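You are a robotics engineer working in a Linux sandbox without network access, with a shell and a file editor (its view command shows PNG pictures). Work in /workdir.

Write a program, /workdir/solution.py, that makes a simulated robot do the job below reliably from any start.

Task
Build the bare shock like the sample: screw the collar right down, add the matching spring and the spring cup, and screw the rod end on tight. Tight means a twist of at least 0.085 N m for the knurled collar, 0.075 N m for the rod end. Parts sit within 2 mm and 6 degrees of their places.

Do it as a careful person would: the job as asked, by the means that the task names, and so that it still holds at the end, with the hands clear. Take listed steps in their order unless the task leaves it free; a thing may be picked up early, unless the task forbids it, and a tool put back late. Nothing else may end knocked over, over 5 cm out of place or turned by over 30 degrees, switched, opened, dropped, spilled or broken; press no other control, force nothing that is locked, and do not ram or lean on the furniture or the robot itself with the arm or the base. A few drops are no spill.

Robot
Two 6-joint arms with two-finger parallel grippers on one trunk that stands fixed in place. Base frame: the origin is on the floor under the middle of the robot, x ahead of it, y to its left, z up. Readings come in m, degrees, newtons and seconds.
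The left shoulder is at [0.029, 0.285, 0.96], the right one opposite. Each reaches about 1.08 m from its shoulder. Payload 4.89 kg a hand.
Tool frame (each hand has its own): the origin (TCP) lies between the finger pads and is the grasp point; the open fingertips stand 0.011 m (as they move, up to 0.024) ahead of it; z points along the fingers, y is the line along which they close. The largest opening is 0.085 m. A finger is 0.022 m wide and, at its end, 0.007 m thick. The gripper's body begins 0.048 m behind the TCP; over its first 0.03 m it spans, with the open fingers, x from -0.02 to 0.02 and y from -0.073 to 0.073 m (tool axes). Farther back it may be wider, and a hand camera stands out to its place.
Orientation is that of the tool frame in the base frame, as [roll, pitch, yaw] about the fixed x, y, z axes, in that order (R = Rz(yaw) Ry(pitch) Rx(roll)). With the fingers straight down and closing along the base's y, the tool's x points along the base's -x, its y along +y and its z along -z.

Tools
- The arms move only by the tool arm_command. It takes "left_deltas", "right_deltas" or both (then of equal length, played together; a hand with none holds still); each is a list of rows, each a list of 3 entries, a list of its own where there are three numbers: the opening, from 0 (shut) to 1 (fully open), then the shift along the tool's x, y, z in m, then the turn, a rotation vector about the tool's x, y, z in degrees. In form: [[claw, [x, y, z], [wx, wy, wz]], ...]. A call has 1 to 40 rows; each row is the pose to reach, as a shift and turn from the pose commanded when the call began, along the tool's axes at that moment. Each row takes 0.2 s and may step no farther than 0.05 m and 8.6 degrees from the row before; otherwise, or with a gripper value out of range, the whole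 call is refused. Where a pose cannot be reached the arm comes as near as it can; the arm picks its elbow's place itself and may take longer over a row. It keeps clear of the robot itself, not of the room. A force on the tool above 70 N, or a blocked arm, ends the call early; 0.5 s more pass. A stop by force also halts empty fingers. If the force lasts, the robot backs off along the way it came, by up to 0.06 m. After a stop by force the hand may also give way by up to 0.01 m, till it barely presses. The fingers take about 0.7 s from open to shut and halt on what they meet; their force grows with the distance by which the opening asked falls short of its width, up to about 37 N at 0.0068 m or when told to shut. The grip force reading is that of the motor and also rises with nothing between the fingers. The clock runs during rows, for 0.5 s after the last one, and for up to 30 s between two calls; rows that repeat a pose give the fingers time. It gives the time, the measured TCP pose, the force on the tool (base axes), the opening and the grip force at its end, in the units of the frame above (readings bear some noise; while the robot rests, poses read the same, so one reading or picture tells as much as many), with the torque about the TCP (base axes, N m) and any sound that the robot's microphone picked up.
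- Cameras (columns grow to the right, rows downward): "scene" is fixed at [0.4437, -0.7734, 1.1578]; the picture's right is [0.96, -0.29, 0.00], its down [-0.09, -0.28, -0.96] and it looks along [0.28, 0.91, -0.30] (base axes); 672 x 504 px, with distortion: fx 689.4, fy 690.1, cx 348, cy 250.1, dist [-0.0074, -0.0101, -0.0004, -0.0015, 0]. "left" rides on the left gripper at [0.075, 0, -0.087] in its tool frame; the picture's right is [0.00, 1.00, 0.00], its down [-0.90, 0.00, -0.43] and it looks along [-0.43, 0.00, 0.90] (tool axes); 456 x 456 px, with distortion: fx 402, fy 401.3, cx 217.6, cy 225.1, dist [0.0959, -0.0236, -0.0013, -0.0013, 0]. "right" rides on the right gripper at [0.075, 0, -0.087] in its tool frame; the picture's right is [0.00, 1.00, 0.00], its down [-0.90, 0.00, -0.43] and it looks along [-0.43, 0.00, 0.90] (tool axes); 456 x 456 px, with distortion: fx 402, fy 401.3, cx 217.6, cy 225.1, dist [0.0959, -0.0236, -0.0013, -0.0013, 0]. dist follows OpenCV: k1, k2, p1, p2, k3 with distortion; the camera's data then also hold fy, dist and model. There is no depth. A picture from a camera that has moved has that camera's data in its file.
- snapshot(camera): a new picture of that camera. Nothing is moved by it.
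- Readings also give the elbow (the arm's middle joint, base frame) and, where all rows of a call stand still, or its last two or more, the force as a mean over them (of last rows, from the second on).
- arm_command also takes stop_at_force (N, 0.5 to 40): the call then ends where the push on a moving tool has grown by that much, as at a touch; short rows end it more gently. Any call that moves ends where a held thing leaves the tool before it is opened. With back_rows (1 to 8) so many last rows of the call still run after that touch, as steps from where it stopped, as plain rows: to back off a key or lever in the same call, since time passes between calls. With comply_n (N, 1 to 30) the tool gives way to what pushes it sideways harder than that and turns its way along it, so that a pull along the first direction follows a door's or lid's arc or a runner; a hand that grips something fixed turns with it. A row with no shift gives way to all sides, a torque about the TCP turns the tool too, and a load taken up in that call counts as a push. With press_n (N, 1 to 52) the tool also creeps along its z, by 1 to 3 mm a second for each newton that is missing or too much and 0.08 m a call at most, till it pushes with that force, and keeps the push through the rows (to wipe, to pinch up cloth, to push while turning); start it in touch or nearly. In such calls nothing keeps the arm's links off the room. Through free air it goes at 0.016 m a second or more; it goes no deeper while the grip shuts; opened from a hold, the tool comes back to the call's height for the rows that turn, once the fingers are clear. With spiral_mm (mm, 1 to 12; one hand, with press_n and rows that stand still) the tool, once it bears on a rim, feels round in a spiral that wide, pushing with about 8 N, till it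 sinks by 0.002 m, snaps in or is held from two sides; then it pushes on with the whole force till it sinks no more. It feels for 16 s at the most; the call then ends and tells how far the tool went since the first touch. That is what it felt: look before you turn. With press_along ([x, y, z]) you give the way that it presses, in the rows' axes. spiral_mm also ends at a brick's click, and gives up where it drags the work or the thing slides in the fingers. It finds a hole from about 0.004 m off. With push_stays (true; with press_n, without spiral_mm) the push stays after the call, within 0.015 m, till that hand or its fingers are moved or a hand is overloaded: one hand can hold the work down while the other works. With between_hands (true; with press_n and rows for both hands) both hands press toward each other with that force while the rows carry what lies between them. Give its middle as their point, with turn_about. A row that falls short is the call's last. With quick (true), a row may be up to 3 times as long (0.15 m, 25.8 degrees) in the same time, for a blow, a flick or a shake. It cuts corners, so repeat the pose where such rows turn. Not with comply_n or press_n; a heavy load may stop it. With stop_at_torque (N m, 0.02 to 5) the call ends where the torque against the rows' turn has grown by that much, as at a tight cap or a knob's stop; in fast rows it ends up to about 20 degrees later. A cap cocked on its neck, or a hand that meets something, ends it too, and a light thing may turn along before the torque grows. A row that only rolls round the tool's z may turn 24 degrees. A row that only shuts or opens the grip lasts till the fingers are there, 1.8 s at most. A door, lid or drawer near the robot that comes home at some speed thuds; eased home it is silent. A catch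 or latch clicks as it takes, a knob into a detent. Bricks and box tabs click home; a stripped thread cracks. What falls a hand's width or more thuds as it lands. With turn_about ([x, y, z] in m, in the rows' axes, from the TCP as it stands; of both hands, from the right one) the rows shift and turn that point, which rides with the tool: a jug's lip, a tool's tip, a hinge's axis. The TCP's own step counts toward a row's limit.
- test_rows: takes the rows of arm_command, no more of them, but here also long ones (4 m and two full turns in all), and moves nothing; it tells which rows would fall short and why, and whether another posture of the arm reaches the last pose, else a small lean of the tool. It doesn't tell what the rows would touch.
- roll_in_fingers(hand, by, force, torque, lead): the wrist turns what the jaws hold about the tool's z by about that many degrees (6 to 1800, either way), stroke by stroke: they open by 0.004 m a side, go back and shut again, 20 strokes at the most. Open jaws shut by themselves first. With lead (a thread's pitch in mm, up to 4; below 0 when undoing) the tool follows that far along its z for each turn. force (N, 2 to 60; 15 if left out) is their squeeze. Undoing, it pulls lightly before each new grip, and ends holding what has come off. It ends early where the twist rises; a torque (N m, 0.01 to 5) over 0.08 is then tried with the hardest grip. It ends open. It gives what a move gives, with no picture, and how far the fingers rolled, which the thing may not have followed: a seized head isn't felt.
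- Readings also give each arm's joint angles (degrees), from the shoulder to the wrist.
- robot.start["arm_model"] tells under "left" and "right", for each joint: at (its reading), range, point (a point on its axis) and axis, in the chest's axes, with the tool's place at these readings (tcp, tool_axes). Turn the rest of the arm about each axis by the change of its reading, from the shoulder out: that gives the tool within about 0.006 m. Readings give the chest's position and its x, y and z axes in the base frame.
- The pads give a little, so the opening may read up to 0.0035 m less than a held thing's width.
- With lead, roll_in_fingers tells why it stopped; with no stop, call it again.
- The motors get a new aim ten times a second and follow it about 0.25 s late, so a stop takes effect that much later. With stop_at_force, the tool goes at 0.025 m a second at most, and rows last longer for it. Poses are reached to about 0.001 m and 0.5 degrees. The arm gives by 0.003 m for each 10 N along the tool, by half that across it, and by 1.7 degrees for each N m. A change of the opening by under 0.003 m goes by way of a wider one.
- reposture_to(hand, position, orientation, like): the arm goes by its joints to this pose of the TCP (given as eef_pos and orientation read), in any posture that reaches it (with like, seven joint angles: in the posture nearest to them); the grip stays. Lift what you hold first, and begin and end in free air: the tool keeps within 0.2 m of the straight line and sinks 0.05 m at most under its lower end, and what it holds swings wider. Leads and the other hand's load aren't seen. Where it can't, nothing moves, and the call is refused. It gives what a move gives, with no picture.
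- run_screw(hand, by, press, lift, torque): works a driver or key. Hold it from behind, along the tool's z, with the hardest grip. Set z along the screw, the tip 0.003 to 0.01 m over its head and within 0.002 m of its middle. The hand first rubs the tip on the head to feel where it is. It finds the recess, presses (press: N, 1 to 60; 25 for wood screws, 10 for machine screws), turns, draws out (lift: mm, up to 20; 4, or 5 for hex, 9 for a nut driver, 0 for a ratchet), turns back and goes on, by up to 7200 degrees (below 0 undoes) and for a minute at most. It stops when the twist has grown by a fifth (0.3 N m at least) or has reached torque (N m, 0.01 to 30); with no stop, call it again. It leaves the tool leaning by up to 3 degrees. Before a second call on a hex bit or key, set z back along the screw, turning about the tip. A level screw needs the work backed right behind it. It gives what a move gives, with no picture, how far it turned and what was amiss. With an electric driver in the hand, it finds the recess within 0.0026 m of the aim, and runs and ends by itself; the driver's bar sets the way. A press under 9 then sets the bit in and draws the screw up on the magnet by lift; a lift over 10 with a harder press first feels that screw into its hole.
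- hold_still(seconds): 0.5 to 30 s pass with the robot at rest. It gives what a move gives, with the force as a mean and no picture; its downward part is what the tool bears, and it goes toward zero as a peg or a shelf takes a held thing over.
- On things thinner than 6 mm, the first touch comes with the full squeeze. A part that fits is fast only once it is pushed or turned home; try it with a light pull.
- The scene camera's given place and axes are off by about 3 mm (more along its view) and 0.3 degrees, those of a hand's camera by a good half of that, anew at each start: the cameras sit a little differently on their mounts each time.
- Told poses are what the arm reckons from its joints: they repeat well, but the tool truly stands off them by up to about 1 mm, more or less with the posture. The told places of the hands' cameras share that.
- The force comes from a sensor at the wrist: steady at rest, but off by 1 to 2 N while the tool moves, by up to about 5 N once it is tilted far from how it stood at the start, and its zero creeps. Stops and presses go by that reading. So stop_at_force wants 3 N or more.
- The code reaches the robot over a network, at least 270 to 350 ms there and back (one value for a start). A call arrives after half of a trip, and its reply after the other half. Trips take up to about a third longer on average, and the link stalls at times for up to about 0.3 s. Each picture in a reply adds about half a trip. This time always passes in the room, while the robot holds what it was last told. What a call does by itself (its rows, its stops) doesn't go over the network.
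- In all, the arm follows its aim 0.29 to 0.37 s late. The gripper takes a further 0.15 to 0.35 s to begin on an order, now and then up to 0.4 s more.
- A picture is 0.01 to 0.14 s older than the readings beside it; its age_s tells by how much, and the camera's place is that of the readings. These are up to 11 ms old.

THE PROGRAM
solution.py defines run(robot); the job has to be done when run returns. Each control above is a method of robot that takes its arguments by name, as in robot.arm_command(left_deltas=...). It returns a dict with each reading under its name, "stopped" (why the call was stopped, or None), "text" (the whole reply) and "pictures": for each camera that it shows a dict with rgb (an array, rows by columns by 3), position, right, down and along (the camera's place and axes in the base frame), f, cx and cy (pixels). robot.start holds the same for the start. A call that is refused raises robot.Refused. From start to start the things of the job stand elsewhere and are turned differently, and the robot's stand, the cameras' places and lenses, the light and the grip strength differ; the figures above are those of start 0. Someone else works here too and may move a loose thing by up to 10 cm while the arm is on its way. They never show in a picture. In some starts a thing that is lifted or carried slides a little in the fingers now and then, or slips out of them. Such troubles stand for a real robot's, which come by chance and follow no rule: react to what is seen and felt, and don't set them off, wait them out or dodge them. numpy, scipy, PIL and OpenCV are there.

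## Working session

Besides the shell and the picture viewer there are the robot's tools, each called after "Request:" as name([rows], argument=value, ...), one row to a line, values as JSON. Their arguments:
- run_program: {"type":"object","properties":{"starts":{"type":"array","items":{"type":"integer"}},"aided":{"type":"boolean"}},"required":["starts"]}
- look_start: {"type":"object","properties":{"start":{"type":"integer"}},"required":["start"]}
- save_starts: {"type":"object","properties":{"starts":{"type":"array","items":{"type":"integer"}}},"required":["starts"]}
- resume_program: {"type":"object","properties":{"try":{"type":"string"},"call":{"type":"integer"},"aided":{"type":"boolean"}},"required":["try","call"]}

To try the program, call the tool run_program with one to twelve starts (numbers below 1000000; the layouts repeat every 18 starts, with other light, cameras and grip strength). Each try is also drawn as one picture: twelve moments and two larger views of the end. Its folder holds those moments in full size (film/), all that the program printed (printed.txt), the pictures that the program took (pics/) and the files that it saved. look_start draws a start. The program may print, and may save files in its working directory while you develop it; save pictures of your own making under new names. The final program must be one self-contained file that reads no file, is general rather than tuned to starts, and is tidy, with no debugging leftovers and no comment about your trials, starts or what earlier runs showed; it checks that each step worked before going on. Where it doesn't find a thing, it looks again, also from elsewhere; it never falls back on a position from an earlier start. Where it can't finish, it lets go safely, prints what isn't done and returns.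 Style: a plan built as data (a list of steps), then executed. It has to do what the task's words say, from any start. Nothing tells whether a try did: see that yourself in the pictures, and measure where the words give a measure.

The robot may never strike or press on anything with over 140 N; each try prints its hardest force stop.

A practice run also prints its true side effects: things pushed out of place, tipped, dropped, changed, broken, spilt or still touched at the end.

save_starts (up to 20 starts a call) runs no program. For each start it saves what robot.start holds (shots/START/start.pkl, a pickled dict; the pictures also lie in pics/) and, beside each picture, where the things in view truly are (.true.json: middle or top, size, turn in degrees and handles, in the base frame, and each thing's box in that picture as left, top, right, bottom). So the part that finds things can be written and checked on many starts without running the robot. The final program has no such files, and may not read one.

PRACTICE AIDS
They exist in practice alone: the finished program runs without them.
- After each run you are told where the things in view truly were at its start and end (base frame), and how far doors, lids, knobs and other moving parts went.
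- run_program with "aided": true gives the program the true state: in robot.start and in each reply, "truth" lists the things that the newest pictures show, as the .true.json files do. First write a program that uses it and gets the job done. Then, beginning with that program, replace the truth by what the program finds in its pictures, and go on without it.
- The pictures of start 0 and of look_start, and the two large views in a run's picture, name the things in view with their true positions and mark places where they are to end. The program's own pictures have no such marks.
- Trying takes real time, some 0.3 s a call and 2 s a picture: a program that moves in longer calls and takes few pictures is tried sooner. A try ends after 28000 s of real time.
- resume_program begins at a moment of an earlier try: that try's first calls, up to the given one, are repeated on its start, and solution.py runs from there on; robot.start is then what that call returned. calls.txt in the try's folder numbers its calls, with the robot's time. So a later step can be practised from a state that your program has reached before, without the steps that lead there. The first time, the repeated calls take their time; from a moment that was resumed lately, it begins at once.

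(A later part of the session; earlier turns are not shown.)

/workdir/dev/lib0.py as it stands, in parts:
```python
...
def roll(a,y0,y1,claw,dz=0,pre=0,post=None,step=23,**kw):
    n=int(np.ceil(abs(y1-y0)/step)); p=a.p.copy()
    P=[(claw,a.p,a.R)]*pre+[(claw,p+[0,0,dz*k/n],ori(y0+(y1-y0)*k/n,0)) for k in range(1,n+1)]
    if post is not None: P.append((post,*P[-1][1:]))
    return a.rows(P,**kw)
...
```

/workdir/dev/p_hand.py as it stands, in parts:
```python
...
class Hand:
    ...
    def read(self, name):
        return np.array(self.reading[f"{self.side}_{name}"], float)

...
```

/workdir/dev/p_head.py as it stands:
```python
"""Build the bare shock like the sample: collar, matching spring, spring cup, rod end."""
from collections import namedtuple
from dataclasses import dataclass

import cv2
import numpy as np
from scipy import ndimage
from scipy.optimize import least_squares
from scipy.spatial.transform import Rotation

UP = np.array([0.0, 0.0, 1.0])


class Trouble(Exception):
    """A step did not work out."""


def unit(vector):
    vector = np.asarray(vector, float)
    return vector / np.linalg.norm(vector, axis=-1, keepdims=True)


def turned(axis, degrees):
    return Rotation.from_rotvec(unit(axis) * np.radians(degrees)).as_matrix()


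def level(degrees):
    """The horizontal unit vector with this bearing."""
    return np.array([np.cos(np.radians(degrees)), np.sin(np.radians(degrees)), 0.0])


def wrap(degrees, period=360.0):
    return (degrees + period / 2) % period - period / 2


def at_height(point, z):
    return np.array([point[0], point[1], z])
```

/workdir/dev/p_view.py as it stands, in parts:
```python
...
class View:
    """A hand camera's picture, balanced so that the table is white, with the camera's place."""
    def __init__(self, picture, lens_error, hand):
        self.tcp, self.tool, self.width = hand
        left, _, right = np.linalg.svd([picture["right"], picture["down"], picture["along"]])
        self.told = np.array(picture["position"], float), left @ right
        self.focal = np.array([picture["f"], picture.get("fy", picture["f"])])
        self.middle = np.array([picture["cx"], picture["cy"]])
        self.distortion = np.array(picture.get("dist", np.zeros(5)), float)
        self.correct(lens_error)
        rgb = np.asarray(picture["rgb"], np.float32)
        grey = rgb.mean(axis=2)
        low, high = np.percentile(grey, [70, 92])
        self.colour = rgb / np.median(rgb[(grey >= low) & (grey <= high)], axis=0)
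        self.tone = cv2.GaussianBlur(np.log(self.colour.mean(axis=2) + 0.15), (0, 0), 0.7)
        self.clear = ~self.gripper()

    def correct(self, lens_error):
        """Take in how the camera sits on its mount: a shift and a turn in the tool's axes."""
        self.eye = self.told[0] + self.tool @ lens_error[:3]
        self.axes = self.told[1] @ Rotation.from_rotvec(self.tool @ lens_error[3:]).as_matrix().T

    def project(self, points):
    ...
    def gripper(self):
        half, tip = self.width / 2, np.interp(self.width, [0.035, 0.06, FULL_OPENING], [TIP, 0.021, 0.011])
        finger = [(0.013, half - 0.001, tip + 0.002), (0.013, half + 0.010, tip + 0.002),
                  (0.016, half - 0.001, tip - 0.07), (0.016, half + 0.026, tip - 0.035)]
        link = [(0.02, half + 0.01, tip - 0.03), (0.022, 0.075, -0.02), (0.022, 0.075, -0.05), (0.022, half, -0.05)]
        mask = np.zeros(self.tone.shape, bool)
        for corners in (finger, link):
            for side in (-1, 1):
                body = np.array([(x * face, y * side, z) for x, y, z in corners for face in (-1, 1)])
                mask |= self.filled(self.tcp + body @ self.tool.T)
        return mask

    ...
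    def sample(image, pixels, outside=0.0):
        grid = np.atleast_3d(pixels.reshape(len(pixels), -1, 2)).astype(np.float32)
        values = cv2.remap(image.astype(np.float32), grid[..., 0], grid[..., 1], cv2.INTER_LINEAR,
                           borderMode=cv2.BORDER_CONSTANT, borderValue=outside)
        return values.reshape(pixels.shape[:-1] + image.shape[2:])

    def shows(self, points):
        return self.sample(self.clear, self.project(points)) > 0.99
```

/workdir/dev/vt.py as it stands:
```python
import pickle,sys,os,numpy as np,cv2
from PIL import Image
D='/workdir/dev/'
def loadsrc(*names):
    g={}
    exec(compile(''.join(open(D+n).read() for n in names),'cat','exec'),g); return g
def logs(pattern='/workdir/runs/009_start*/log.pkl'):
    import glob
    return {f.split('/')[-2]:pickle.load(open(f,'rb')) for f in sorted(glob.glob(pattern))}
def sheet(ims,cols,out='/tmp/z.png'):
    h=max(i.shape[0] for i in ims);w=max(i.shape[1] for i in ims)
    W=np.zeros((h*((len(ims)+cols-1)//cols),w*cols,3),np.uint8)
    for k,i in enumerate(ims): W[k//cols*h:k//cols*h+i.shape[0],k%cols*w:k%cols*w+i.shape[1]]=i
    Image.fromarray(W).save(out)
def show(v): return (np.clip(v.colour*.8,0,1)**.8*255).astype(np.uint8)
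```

View /tmp/z.png

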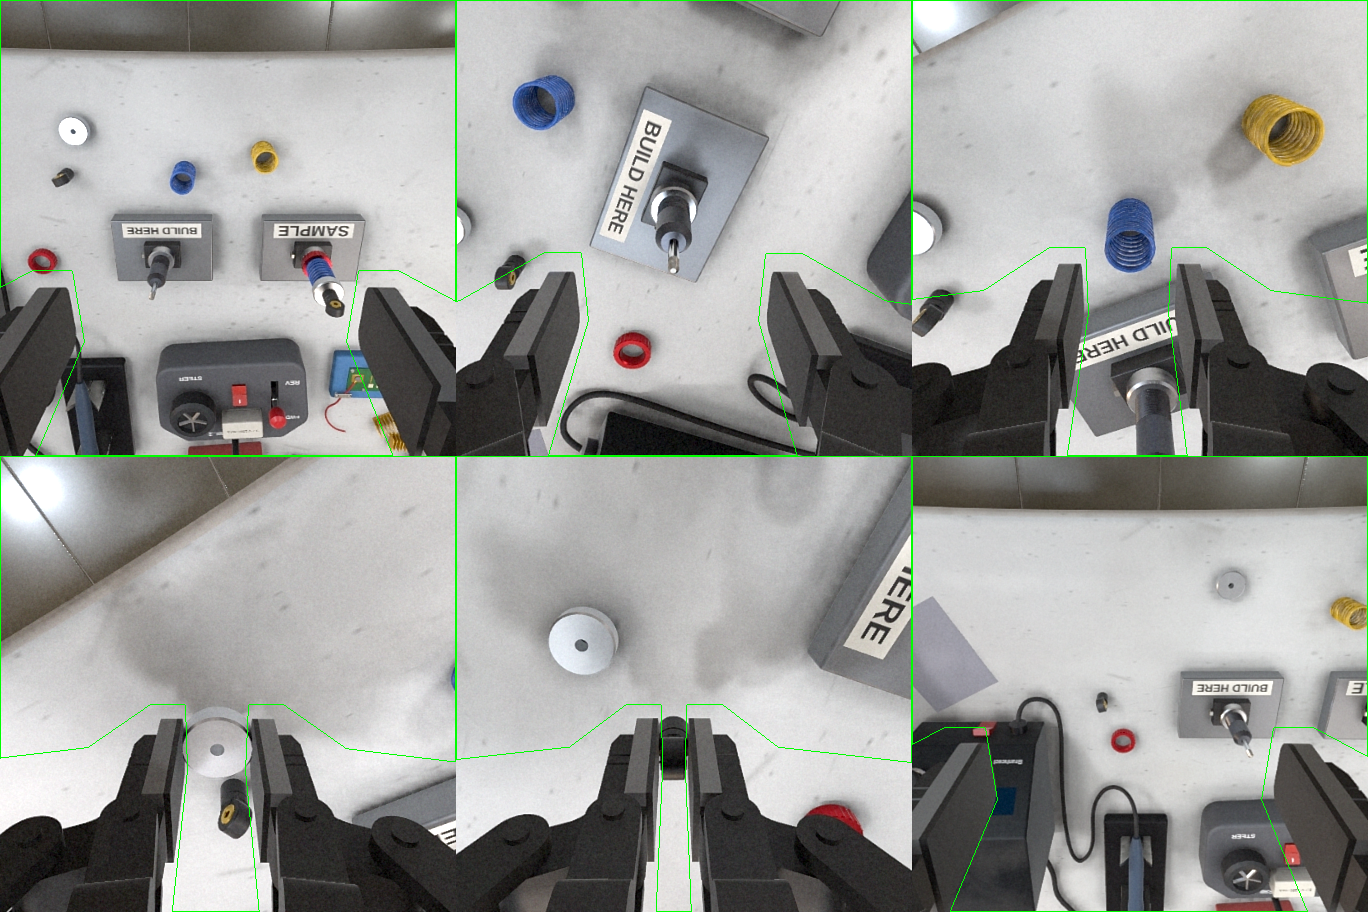

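```bash
cd /workdir; python3 - <<'E'
s=open('dev/p_view.py').read()
s=s.replace("""[(0.013, half - 0.001, tip + 0.002), (0.013, half + 0.010, tip + 0.002),
                  (0.016, half - 0.001, tip - 0.07), (0.016, half + 0.026, tip - 0.035)]""","""[(0.012, half - 0.001, tip), (0.012, half + 0.010, tip),
                  (0.015, half - 0.001, tip - 0.07), (0.016, half + 0.024, tip - 0.035)]""")
s=s.replace("link = [(0.02, half + 0.01, tip - 0.03), (0.022, 0.075, -0.02), (0.022, 0.075, -0.05), (0.022, half, -0.05)]","link = [(0.016, half + 0.01, tip - 0.036), (0.02, 0.075, -0.022), (0.02, 0.075, -0.05), (0.02, half, -0.05)]")
open('dev/p_view.py','w').write(s)
E
cat > dev/p_fit.py <<'E'

# ---------------------------------------------------------------- fitting shapes to pictures

class Drum(namedtuple("Drum", "radius bottom top")):
    """An upright cylinder on the z axis."""

    def edges(self, eye):
        count = int(np.clip(self.radius * 4000, 16, 48))
        angles = np.arange(count) * 2 * np.pi / count
        out = np.stack([np.cos(angles), np.sin(angles), 0 * angles], axis=1)
        points = [out * self.radius + UP * z for z in (self.bottom, self.top)]
        ways = [np.cross(UP, out)] * 2
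        heights = np.arange(self.bottom + 0.001, self.top - 0.0005, 0.001)[:, None]
        if np.hypot(*eye[:2]) > 2 * self.radius:
            for sign in (-1, 1):
                graze = np.arctan2(eye[1], eye[0]) + sign * np.arccos(self.radius / np.hypot(*eye[:2]))
                points.append(level(np.degrees(graze)) * self.radius + UP * heights)
                ways.append(UP + 0 * heights)
        return np.vstack(points), np.vstack(ways)

    def depth(self, points):
        """How deep points lie inside; below zero, how far outside."""
        z = points[..., 2]
        return np.minimum(self.radius - np.hypot(points[..., 0], points[..., 1]),
                          np.minimum(z - self.bottom, self.top - z))


class Slab(namedtuple("Slab", "half_x half_y bottom top")):
    """A box on the z axis."""

    def edges(self, eye):
        corners = np.array([[1, 1, 0], [-1, 1, 0], [-1, -1, 0], [1, -1, 0]]) * [self.half_x, self.half_y, 0]
        points, ways = [], []
        for start, end in zip(corners, np.roll(corners, 1, axis=0)):
            shares = np.linspace(0.06, 0.94, int(np.linalg.norm(end - start) / 0.002))[:, None]
            points.append(start + (end - start) * shares + UP * self.top)
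            ways.append(unit(end - start) + 0 * shares)
        return np.vstack(points), np.vstack(ways)

    def depth(self, points):
        z = points[..., 2]
        return np.minimum(np.minimum(self.half_x - np.abs(points[..., 0]), self.half_y - np.abs(points[..., 1])),
                          np.minimum(z - self.bottom, self.top - z))


def seen_edges(view, solids, place, axes):
    """Points on the solids' edges that the camera sees, in the solids' frame, and the edges' normals in the picture."""
    eye = (view.eye - place) @ axes
    points, ways = (np.vstack(parts) for parts in zip(*(solid.edges(eye) for solid in solids)))
    sight = points[:, None] + unit(eye - points)[:, None] * np.geomspace(0.0008, 0.11, 40)[:, None]
    seen = np.all([solid.depth(sight).max(axis=1) < 0.0001 for solid in solids], axis=0)
    seen &= view.shows(place + points @ axes.T)
    points, ways = points[seen], ways[seen]
    along = view.project(place + (points + 0.0002 * ways) @ axes.T) - view.project(place + points @ axes.T)
    return points, unit(along[:, ::-1] * [1, -1] + 1e-12)


def nearest_edges(view, pixels, normals, reach):
    """For each pixel the clearest edge along its normal, and a weight for it."""
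    offsets = np.arange(-reach - 1, reach + 1.01, 0.5)
    line = pixels[:, None] + normals[:, None] * offsets[:, None]
    beside = normals[:, None, ::-1] * [1, -1]
    tones = np.mean([view.sample(view.tone, line + beside * shift) for shift in (-1, 0, 1)], axis=0)
    slope = np.abs(tones[:, 2:] - tones[:, :-2])
    peaks = (slope[:, 1:-1] >= slope[:, :-2]) & (slope[:, 1:-1] > slope[:, 2:])
    merit = peaks * np.sqrt(slope[:, 1:-1]) * np.exp(-0.5 * (offsets[2:-2] / reach) ** 2)
    best, rows = merit.argmax(axis=1), np.arange(len(pixels))
    before, peak, after = (slope[rows, best + k] for k in range(3))
    offset = offsets[best + 2] + 0.25 * (after - before) / np.maximum(2 * peak - before - after, 1e-6)
    found = peaks[rows, best]
    return pixels + normals * (offset * found)[:, None], found * np.clip(peak / 0.04 - 0.25, 0, 1)


def fit_edges(views, solids, frame, start, spread, reaches=(5, 3, 2, 1.5)):
    """Fit solids to pictures. frame(values) gives their place and axes; spread is each value's uncertainty.

    Returns the values and the share of the edges that the pictures bear out."""
    values, start, spread = np.array(start, float), np.array(start, float), np.array(spread, float)

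    def misses(values, matches):
        place, axes = frame(values)
        return np.concatenate([np.sum((view.project(place + points @ axes.T) - targets) * normals, axis=1)
                               for view, (points, normals, targets, _) in zip(views, matches)])

    for reach in reaches:
        place, axes = frame(values)
        matches = []
        for view in views:
            points, normals = seen_edges(view, solids, place, axes)
            if len(points) < 12:
                return values, 0.0
            matches.append((points, normals, *nearest_edges(view, view.project(place + points @ axes.T), normals, reach)))
        clarity = np.concatenate([match[3] for match in matches])
        for _ in range(4):
            miss = misses(values, matches)
            slopes = np.stack([misses(values + 0.01 * step, matches) - miss for step in np.diag(spread)], axis=1) / 0.01
            weighted = slopes.T * clarity / (1 + (miss / (0.3 * reach)) ** 2)
            values -= spread * np.linalg.solve(weighted @ slopes + np.eye(len(values)),
                                               weighted @ miss + (values - start) / spread)
    return values, float(np.mean(clarity * (np.abs(misses(values, matches)) < 0.9)))

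E
cat > /tmp/t.py <<'E'
import sys,time; sys.path.insert(0,'/workdir/dev')
from vt import *
g=loadsrc('p_head.py','p_hand.py','p_view.py','p_fit.py'); globals().update(g)
L=logs(); ims=[]
STAND=[Slab(.032,.045,0,.0175),Slab(.013,.015,.0175,.027),Drum(.01125,.027,.036),Drum(.007,.036,.065),Drum(.002,.065,.090)]
np.set_printoptions(precision=2,suppress=True,linewidth=200)
for s,P in L.items():
    ps=[p for p in P if p['tag']=='stand']; vs=[View(p,np.zeros(6),p['hand']) for p in ps]
    T=np.array(ps[0]['truth']['shock stand']['centre']);T[2]=.74
    def frame(v):
        for w in vs: w.correct(v[4:])
        return v[:3],turned(UP,v[3])
    t=time.process_time()
    v,q=fit_edges(vs,STAND,frame,[*T,0,0,0,0,0,0,0],[.005,.005,.005,3,.002,.002,.003,.003,.003,.003],(8,5,3,2,1.5))
    print(s,ps[0]['side'],(v[:3]-T)*1e3,round(v[3],2),v[4:7]*1e3,np.degrees(v[7:]),round(q,2),round(time.process_time()-t,2))
    pl,ax=frame(v)
    if s[-2:] in('20','31'):
      for w in vs:
        pts,n=seen_edges(w,STAND,pl,ax); px=w.project(pl+pts@ax.T)
        im=cv2.resize(show(w),None,fx=3,fy=3,interpolation=cv2.INTER_CUBIC)
        for a in px: cv2.circle(im,tuple(np.round((a+.5)*3-.5).astype(int)),1,(255,0,0),-1)
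        ims.append(im[230:900,320:980])
sheet(ims,3)
E
python3 /tmp/t.py
```

```text
009_start20 left [ 0.24  0.05 -3.16] -0.02 [-0.12  0.49 -0.42] [0.09 0.31 0.  ] 0.63 0.1
009_start21 right [ 1.09 -1.12 -0.93] 0.02 [-1.17 -1.02 -1.11] [0.07 0.17 0.01] 0.66 0.1
009_start23 left [ 0.03  0.16 -4.56] -0.0 [ 0.46 -0.49 -1.38] [0.05 0.23 0.01] 0.59 0.1
009_start24 right [ 0.8  -0.77  1.55] -0.26 [ 1.04 -1.59 -7.37] [-0.31 -0.05  0.08] 0.62 0.1
009_start27 left [ 0.48 -0.62 -5.87] -0.0 [ 1.6  -1.   -1.74] [0.01 0.28 0.01] 0.55 0.1
009_start29 right [-0.11 -1.03 -5.69] 0.27 [ 0.69  0.77 -2.09] [ 0.01 -0.01 -0.01] 0.55 0.09
009_start31 right [-0.74 -0.5  -2.23] -0.12 [-0.88 -0.48 -0.84] [-0.14  0.3   0.  ] 0.57 0.09
009_start33 left [ 0.01  0.16 -3.86] -0.08 [-0.52 -1.05 -1.4 ] [-0.03  0.35  0.  ] 0.56 0.09
```

View /tmp/z.png

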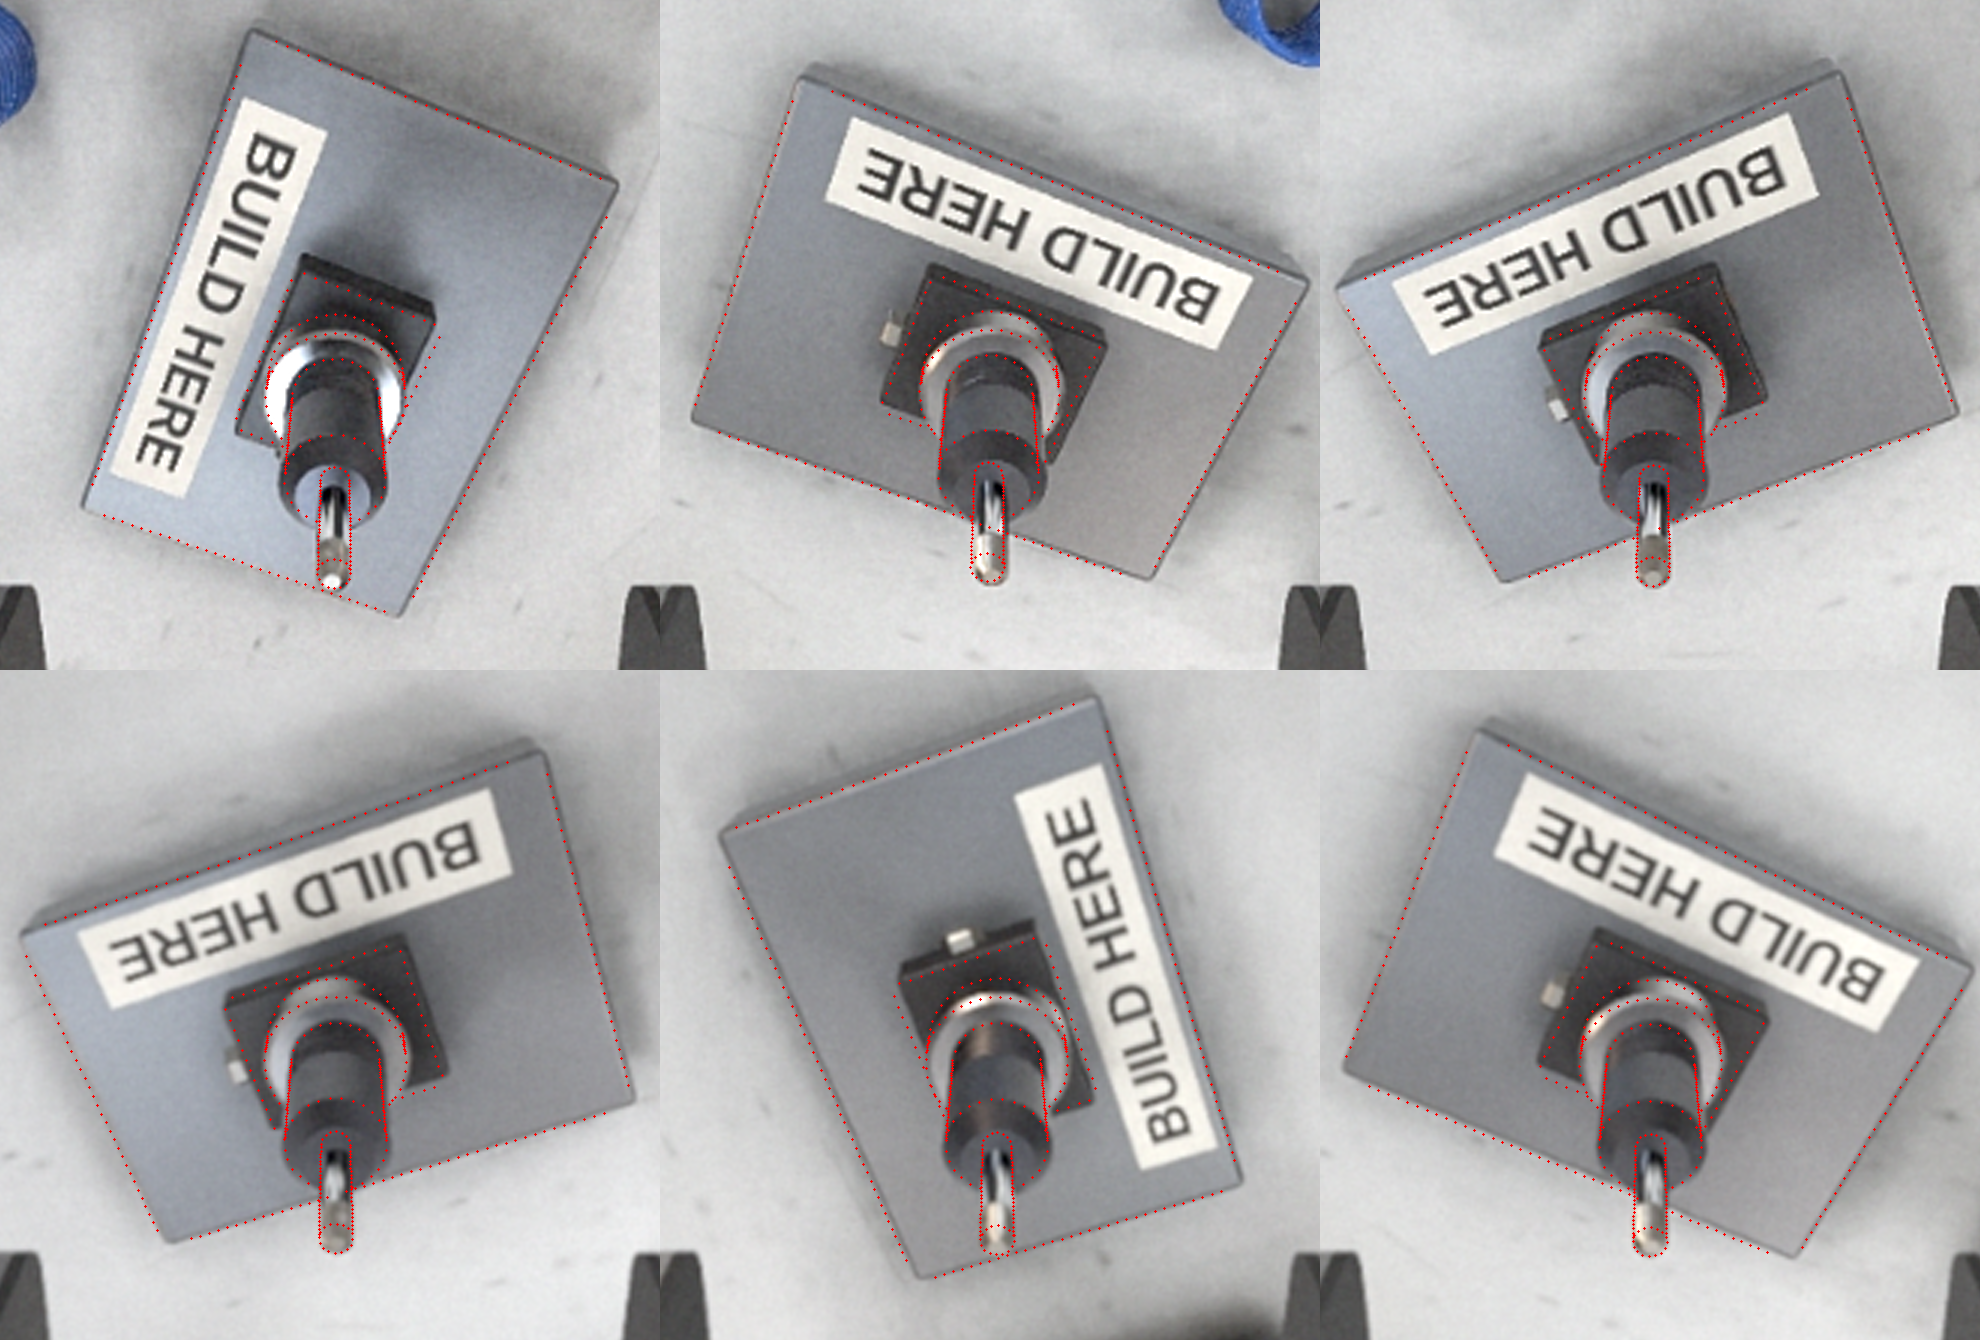

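```bash
cd /workdir; python3 - <<'E'
s=open('dev/p_fit.py').read()
a=s.index('class Slab'); b=s.index('def seen_edges')
s=s[:a]+'''class Slab(namedtuple("Slab", "front back half_width bottom top")):
    """A box that lies across the x axis."""

    def edges(self, eye):
        corners = np.array([[self.front, -self.half_width, self.top], [self.front, self.half_width, self.top],
                            [self.back, self.half_width, self.top], [self.back, -self.half_width, self.top]])
        points, ways = [], []
        for start, end in zip(corners, np.roll(corners, 1, axis=0)):
            shares = np.linspace(0.08, 0.92, int(np.linalg.norm(end - start) / 0.002))[:, None]
            points.append(start + (end - start) * shares)
            ways.append(unit(end - start) + 0 * shares)
        return np.vstack(points), np.vstack(ways)

    def depth(self, points):
        x, y, z = np.moveaxis(points, -1, 0)
        return np.min([x - self.front, self.back - x, self.half_width - np.abs(y), z - self.bottom, self.top - z], axis=0)


'''+s[b:]
open('dev/p_fit.py','w').write(s)
E
cat > dev/dims.py <<'E'
import sys,time; sys.path.insert(0,'/workdir/dev')
from vt import *
g=loadsrc('p_head.py','p_hand.py','p_view.py','p_fit.py'); globals().update(g)
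L=logs(); np.set_printoptions(precision=2,suppress=True,linewidth=200)
names='px py pz l0 l1 ly bx by bz cr c0 c1 r z1 r2 z2 sr z3 z4'.split()
d0=np.array([31.5,44.5,14,-28.5,-16,33,11,15,25,11.25,28,36,7,65,5,69,2,89,90])
def model(d):
    px,py,pz,l0,l1,ly,bx,by,bz,cr,c0,c1,r,z1,r2,z2,sr,z3,z4=d*1e-3
    return [Slab(-px,px,py,0,pz),Slab(l0,l1,ly,0,pz+.0002),Slab(-bx,bx,by,pz,bz),Drum(cr,c0,c1),Drum(r,c1,z1),Drum(r2,z1-.004,z2),Drum(sr,z2,z3)]
def norm(s,p):
    if isinstance(s,Drum): return np.c_[p[:,:2]/s.radius,(p[:,2]-s.bottom)/(s.top-s.bottom)]
    return np.c_[(p[:,0]-s.front)/(s.back-s.front),p[:,1]/s.half_width,0*p[:,2]]
def den(s,u):
    if isinstance(s,Drum): return np.c_[u[:,:2]*s.radius,s.bottom+u[:,2]*(s.top-s.bottom)]
    return np.c_[s.front+u[:,0]*(s.back-s.front),u[:,1]*s.half_width,s.top+0*u[:,2]]
S=[]
for s,P in L.items():
    ps=[p for p in P if p['tag']=='stand']; ps+=[p for p in P if p['tag']=='over' and p['side']==ps[0]['side'] and 'shock stand' in p['truth']]
    T=np.array(ps[0]['truth']['shock stand']['centre']);T[2]=.74
    S.append(([View(p,np.zeros(6),p['hand']) for p in ps],T,s))
sp=np.array([.001,.001,.0005,1,.0017,.0017,.0017,.003,.003,.003])
x=np.r_[d0,np.zeros(10*len(S))]; x0=x.copy(); n=len(d0)
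for reach in (5,4,3,2,2,1.5,1.5):
    M=[];so=model(x[:n])
    for k,(vs,T,_) in enumerate(S):
        v=x[n+10*k:n+10*k+10]*sp; pl,ax=T+v[:3],turned(UP,v[3])
        for w in vs:
            w.correct(v[4:]); eye=(w.eye-pl)@ax
            pts,nr=seen_edges(w,so,pl,ax)
            if len(pts)<20: continue
            own=np.array([np.min(np.linalg.norm(pts[:,None]-s.edges(eye)[0],axis=2),axis=1) for s in so]).argmin(0)
            tg,cl=nearest_edges(w,w.project(pl+pts@ax.T),nr,reach)
            M.append((k,w,[(j,norm(so[j],pts[own==j])) for j in range(len(so))],*[np.concatenate([a[own==j] for j in range(len(so))]) for a in(nr,tg,cl,own)]))
    def res(x):
        so=model(x[:n]);o=[]
        for k,w,U,nr,tg,cl,own in M:
            v=x[n+10*k:n+10*k+10]*sp; w.correct(v[4:])
            p=np.vstack([den(so[j],u) for j,u in U]); o.append(np.sum((w.project(T0[k]+v[:3]+p@turned(UP,v[3]).T)-tg)*nr,1))
        return np.concatenate(o)
    T0=[s[1] for s in S]; cl=np.concatenate([m[5] for m in M]); own=np.concatenate([m[6] for m in M])
    r=res(x); J=np.stack([(res(x+e*.01)-r)/.01 for e in np.eye(len(x))],1)
    pr=np.r_[np.full(n,.3),np.ones(len(x)-n)]
    for _ in range(6):
        r=res(x); W=J.T*cl/(1+(r/(.3*reach))**2); x-=np.linalg.solve(W@J+np.diag(pr),W@r+pr*(x-x0))
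r=res(x)
print(dict(zip(names,x[:n].round(2).tolist())))
for j in range(7): print(j,(own==j).sum(),np.mean(cl[own==j]).round(2),np.median(np.abs(r[own==j])).round(2),np.mean(np.abs(r[own==j])<.9).round(2))
ims=[];so=model(x[:n])
for k,(vs,T,s) in enumerate(S):
    v=x[n+10*k:n+10*k+10]*sp; print(s,v[:3]*1e3,round(v[3],2),v[4:7]*1e3,np.degrees(v[7:]))
    if s[-2:] in('20','24'):
      pl,ax=T+v[:3],turned(UP,v[3])
      for w in vs[:3]:
        w.correct(v[4:]);pts,nn=seen_edges(w,so,pl,ax); px=w.project(pl+pts@ax.T)
        im=cv2.resize(show(w),None,fx=4,fy=4,interpolation=cv2.INTER_CUBIC)
        for a in px: cv2.circle(im,tuple(np.round((a+.5)*4-.5).astype(int)),1,(255,0,0),-1)
        ims.append(im[450:1150,560:1200])
sheet(ims,3)
E
python3 dev/dims.py
```

```text
{'px': 31.28, 'py': 44.54, 'pz': 17.39, 'l0': -29.25, 'l1': -15.03, 'ly': 30.7, 'bx': 11.49, 'by': 15.86, 'bz': 25.94, 'cr': 11.54, 'c0': 26.8, 'c1': 34.12, 'r': 7.33, 'z1': 63.7, 'r2': 4.98, 'z2': 68.06, 'sr': 1.9, 'z3': 88.01, 'z4': 90.0}
0 4691 0.94 0.29 0.86
1 2368 0.94 0.16 0.98
2 1280 0.93 0.34 0.82
3 2247 0.88 0.29 0.85
4 3179 0.97 0.32 0.89
5 790 0.81 0.3 0.84
6 2024 0.9 0.38 0.83
009_start20 [-0.29  0.21  0.07] -0.07 [0.2  0.33 1.29] [ 0.05 -0.08  0.06]
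009_start21 [ 1.35 -1.3   0.01] -0.08 [-0.71 -1.39 -0.23] [-0.06 -0.02  0.11]
009_start23 [-0.47  0.29 -0.07] 0.1 [ 0.3  -0.8  -0.89] [ 0.04 -0.05 -0.15]
009_start24 [ 0.67 -0.47  0.49] -0.02 [ 0.68 -1.26 -2.15] [-0.16 -0.15 -0.16]
009_start27 [ 0.13 -0.83 -0.15] -0.06 [ 1.74 -1.07 -1.64] [ 0.02 -0.2   0.06]
009_start29 [-0.87  0.5  -0.47] -0.09 [-0.21  1.9  -4.85] [-0.21 -0.21  0.15]
009_start31 [-0.62 -0.48  0.05] -0.07 [-0.71 -0.38  0.57] [-0.03 -0.08 -0.01]
009_start33 [-0.16  0.11 -0.07] 0.05 [-1.15 -1.47 -0.62] [-0.09  0.14 -0.17]
```

View /tmp/z.png

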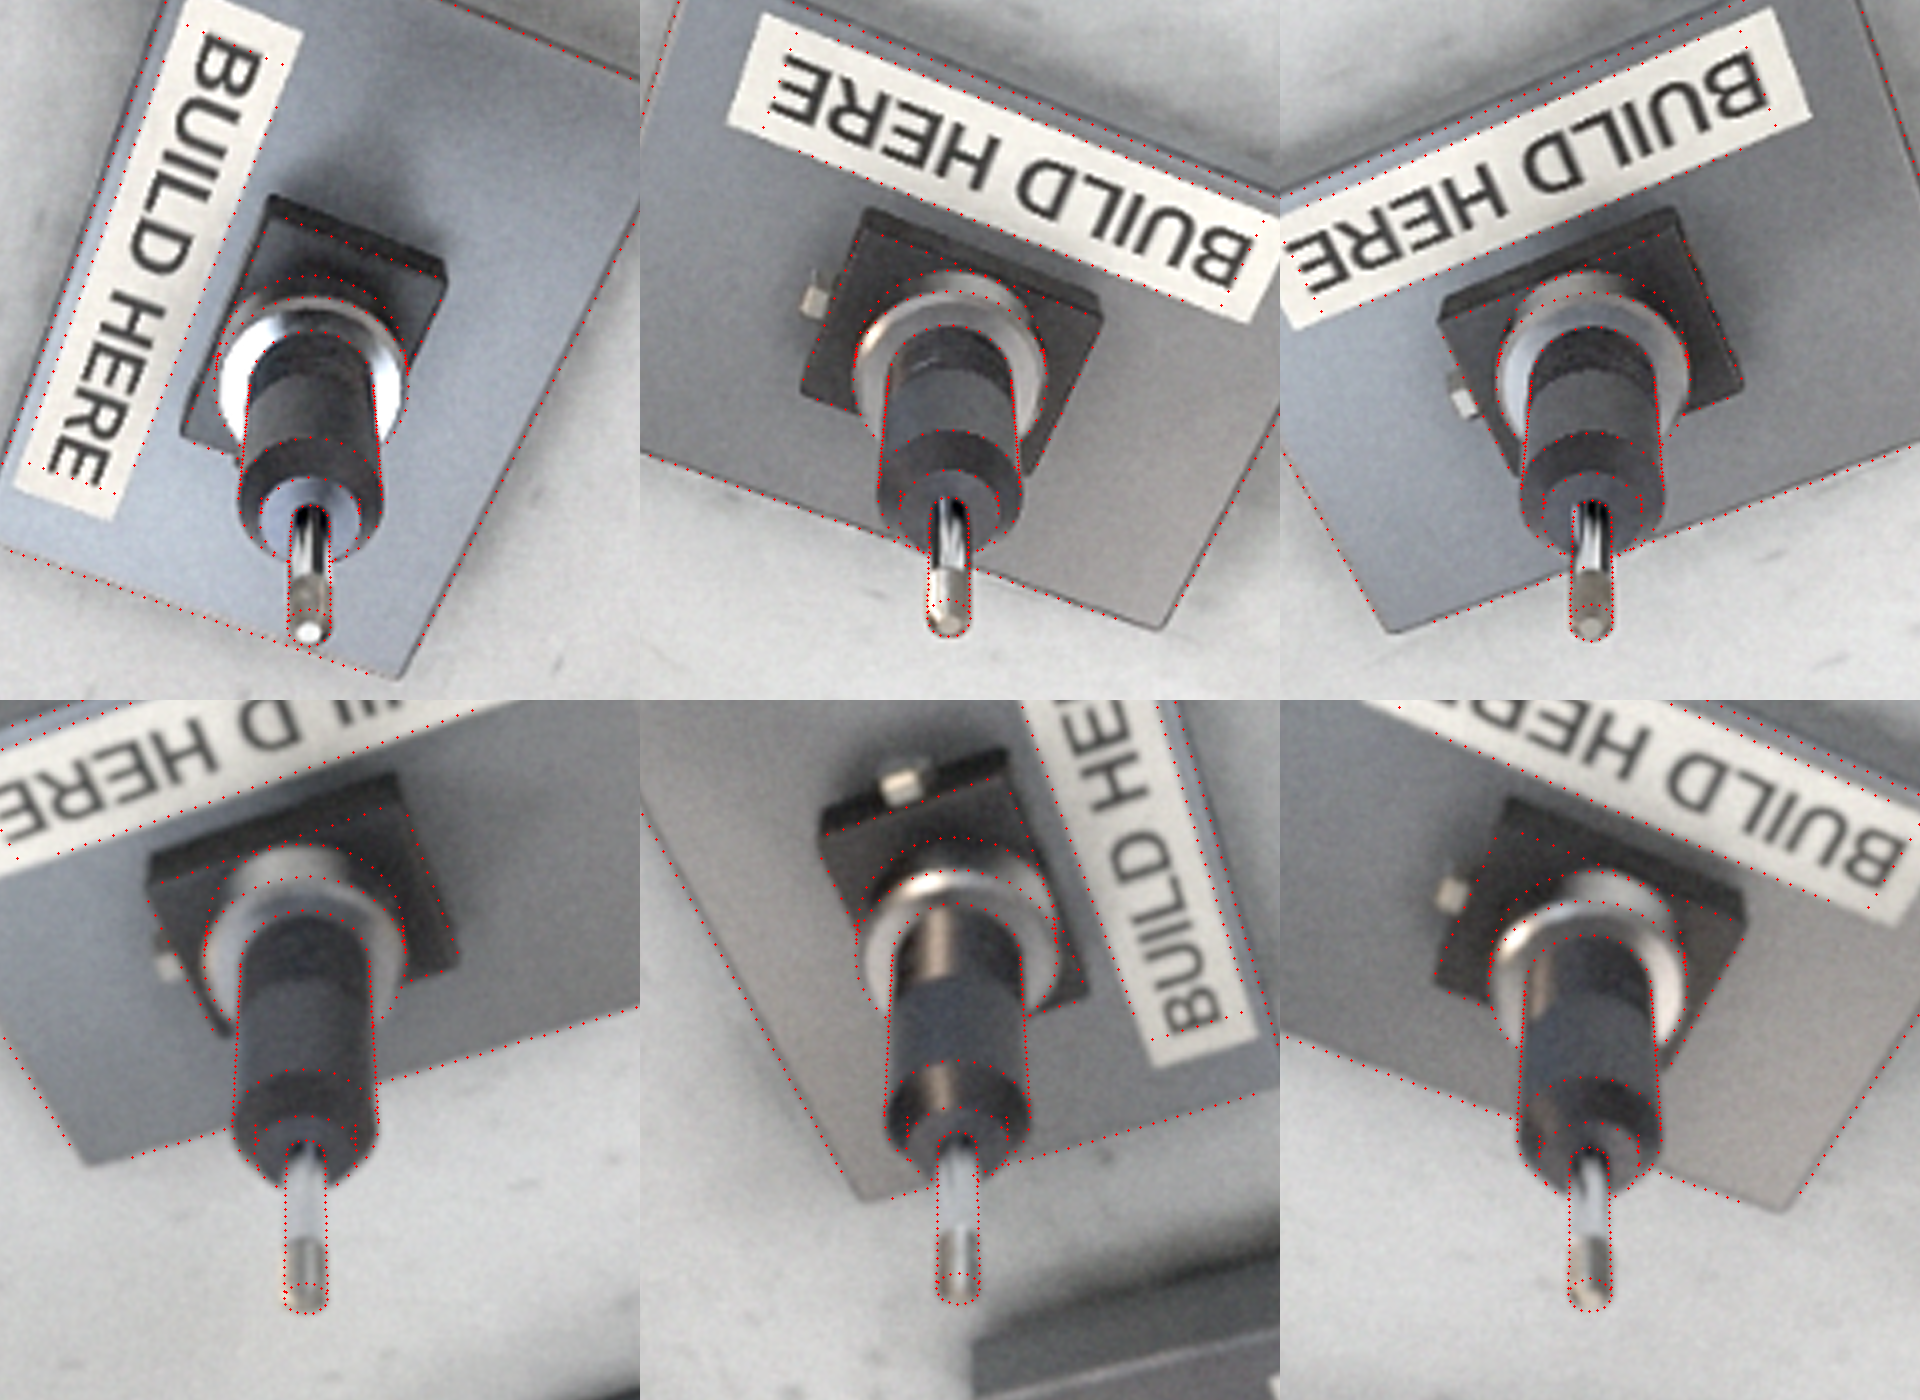

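```bash
cd /workdir; python3 - <<'E'
s=open('dev/p_view.py').read()
s=s.replace("self.tone = cv2.GaussianBlur(np.log(self.colour.mean(axis=2) + 0.15), (0, 0), 0.7)","self.tone = cv2.GaussianBlur(self.colour.mean(axis=2), (0, 0), 0.6)")
open('dev/p_view.py','w').write(s)
s=open('dev/p_fit.py').read()
s=s.replace("np.clip(peak / 0.04 - 0.25, 0, 1)","np.clip(peak / 0.02 - 0.3, 0, 1)")
open('dev/p_fit.py','w').write(s)
s=open('dev/dims.py').read()
s=s.replace("d0=np.array([31.5,44.5,14,-28.5,-16,33,11,15,25,11.25,28,36,7,65,5,69,2,89,90])","d0=np.array([31.6,44.7,17.5,-29.25,-15,35.5,11.5,16,26,11.5,26.5,34,7.3,64,5,68,1.9,88.3,90])")
s=s.replace("Drum(r2,z1-.004,z2)","Drum(r2,z2-.0003,z2)").replace(".0017,.0017,.0017",".002,.0017,.003").replace("(5,4,3,2,2,1.5,1.5)","(6,4,3,2,2,1.5,1.5)")
s=s.replace("        r=res(x); W=","        r=res(x); W=").replace("pr=np.r_[np.full(n,.3),","pr=np.r_[np.full(n,.3 if reach<4 else 1e4),")
open('dev/dims.py','w').write(s)
E
python3 dev/dims.py
```

```text
{'px': 31.32, 'py': 44.57, 'pz': 17.84, 'l0': -29.21, 'l1': -15.09, 'ly': 35.06, 'bx': 11.53, 'by': 15.9, 'bz': 26.5, 'cr': 11.49, 'c0': 27.3, 'c1': 34.61, 'r': 7.41, 'z1': 64.36, 'r2': 5.04, 'z2': 68.79, 'sr': 1.96, 'z3': 88.52, 'z4': 90.0}
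0 4690 0.96 0.28 0.89
1 2688 1.0 0.11 1.0
2 1280 0.91 0.35 0.81
3 2192 0.86 0.28 0.84
4 3193 0.97 0.29 0.91
5 1114 0.83 0.23 0.91
6 2023 0.92 0.35 0.84
009_start20 [-0.27  0.23 -0.03] -0.06 [0.19 0.3  0.69] [ 0.04 -0.07  0.06]
009_start21 [ 1.34 -1.31  0.  ] -0.07 [-0.69 -1.38 -0.92] [-0.05 -0.    0.11]
009_start23 [-0.46  0.33 -0.04] 0.14 [ 0.23 -0.82 -1.63] [ 0.03 -0.01 -0.18]
009_start24 [ 0.65 -0.5   0.69] -0.01 [ 0.45 -1.3  -3.04] [-0.15 -0.09 -0.19]
009_start27 [ 0.13 -0.8  -0.08] -0.01 [ 1.64 -1.09 -2.41] [ 0.01 -0.15  0.04]
009_start29 [-0.9   0.47 -0.23] -0.09 [-0.12  1.95 -5.81] [-0.19 -0.2   0.16]
009_start31 [-0.63 -0.47  0.  ] -0.07 [-0.7  -0.36 -0.  ] [-0.03 -0.07  0.  ]
009_start33 [-0.16  0.13 -0.05] 0.1 [-1.16 -1.52 -1.34] [-0.09  0.16 -0.22]
```

```bash
cd /workdir; cat > dev/p_shapes.py <<'E'

# ---------------------------------------------------------------- the things of the job

PLATE = Slab(-0.0313, 0.0313, 0.0446, 0.0, 0.0178)
LABEL = Slab(-0.0292, -0.0151, 0.0351, 0.0, 0.018)
SHOCK = [Slab(-0.0115, 0.0115, 0.0159, 0.0178, 0.0265), Drum(0.0115, 0.0273, 0.0346), Drum(0.0074, 0.0346, 0.0644),
         Drum(0.005, 0.0685, 0.0688), Drum(0.002, 0.0688, 0.0885)]
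E
cat > /tmp/t.py <<'E'
import sys,time; sys.path.insert(0,'/workdir/dev')
from vt import *
g=loadsrc('p_head.py','p_hand.py','p_view.py','p_fit.py','p_shapes.py'); globals().update(g)
L=logs(); ims=[]; cal={}
STAND=[PLATE,LABEL]+SHOCK
np.set_printoptions(precision=2,suppress=True,linewidth=200)
for s,P in L.items():
    ps=[p for p in P if p['tag']=='stand']; vs=[View(p,np.zeros(6),p['hand']) for p in ps]
    T=np.array(ps[0]['truth']['shock stand']['centre']);T[2]=.74
    def frame(v):
        for w in vs: w.correct(v[4:])
        return v[:3],turned(UP,v[3])
    v,q=fit_edges(vs,STAND,frame,[*T,0,0,0,0,0,0,0],[.005,.005,.0005,3,.002,.0017,.003,.003,.003,.003],(8,5,3,2,1.5))
    print(s,ps[0]['side'],(v[:3]-T)*1e3,round(v[3],2),v[4:7]*1e3,np.degrees(v[7:]),round(q,2))
    cal[s,ps[0]['side']]=v[4:]
    p=[p for p in P if p['tag'].startswith('near spri') and p['side']==ps[0]['side']] or [p for p in P if p['tag'].startswith('near kn') and p['side']==ps[0]['side']]
    w=View(p[0],v[4:],p[0]['hand'])
    Y,X=np.meshgrid(np.arange(-.009,.009,.00005),np.arange(.016,.004,-.00005))
    row=[]
    for sg in(-1,1):
        pts=np.stack([X,Y+sg*(w.width/2+.004),0*X+.024],-1)@w.tool.T+w.tcp
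        im=(np.clip(w.sample(w.colour,w.project(pts)),0,1)**.6*255).astype(np.uint8)
        im[::40,:,0]=255; im[:,100::160,0]=255; row.append(im)
    ims.append(np.hstack(row))
sheet(ims,2); pickle.dump(cal,open('/tmp/cal.pkl','wb'))
E
python3 /tmp/t.py
```

```text
009_start20 left [-0.29  0.2  -0.02] -0.05 [-0.15  0.13  0.59] [-0.    0.04  0.02] 0.87
009_start21 right [ 1.32 -1.32  0.01] 0.01 [-0.63 -1.54 -0.99] [-0.07 -0.    0.03] 0.87
009_start23 left [-0.46  0.36 -0.03] -0.05 [ 0.39 -0.38 -1.69] [ 0.1  -0.05  0.01] 0.83Traceback (most recent call last):
  File "/tmp/t.py", line 17, in <module>
    w=View(p[0],v[4:],p[0]['hand'])
           ~^^^
IndexError: list index out of range
```

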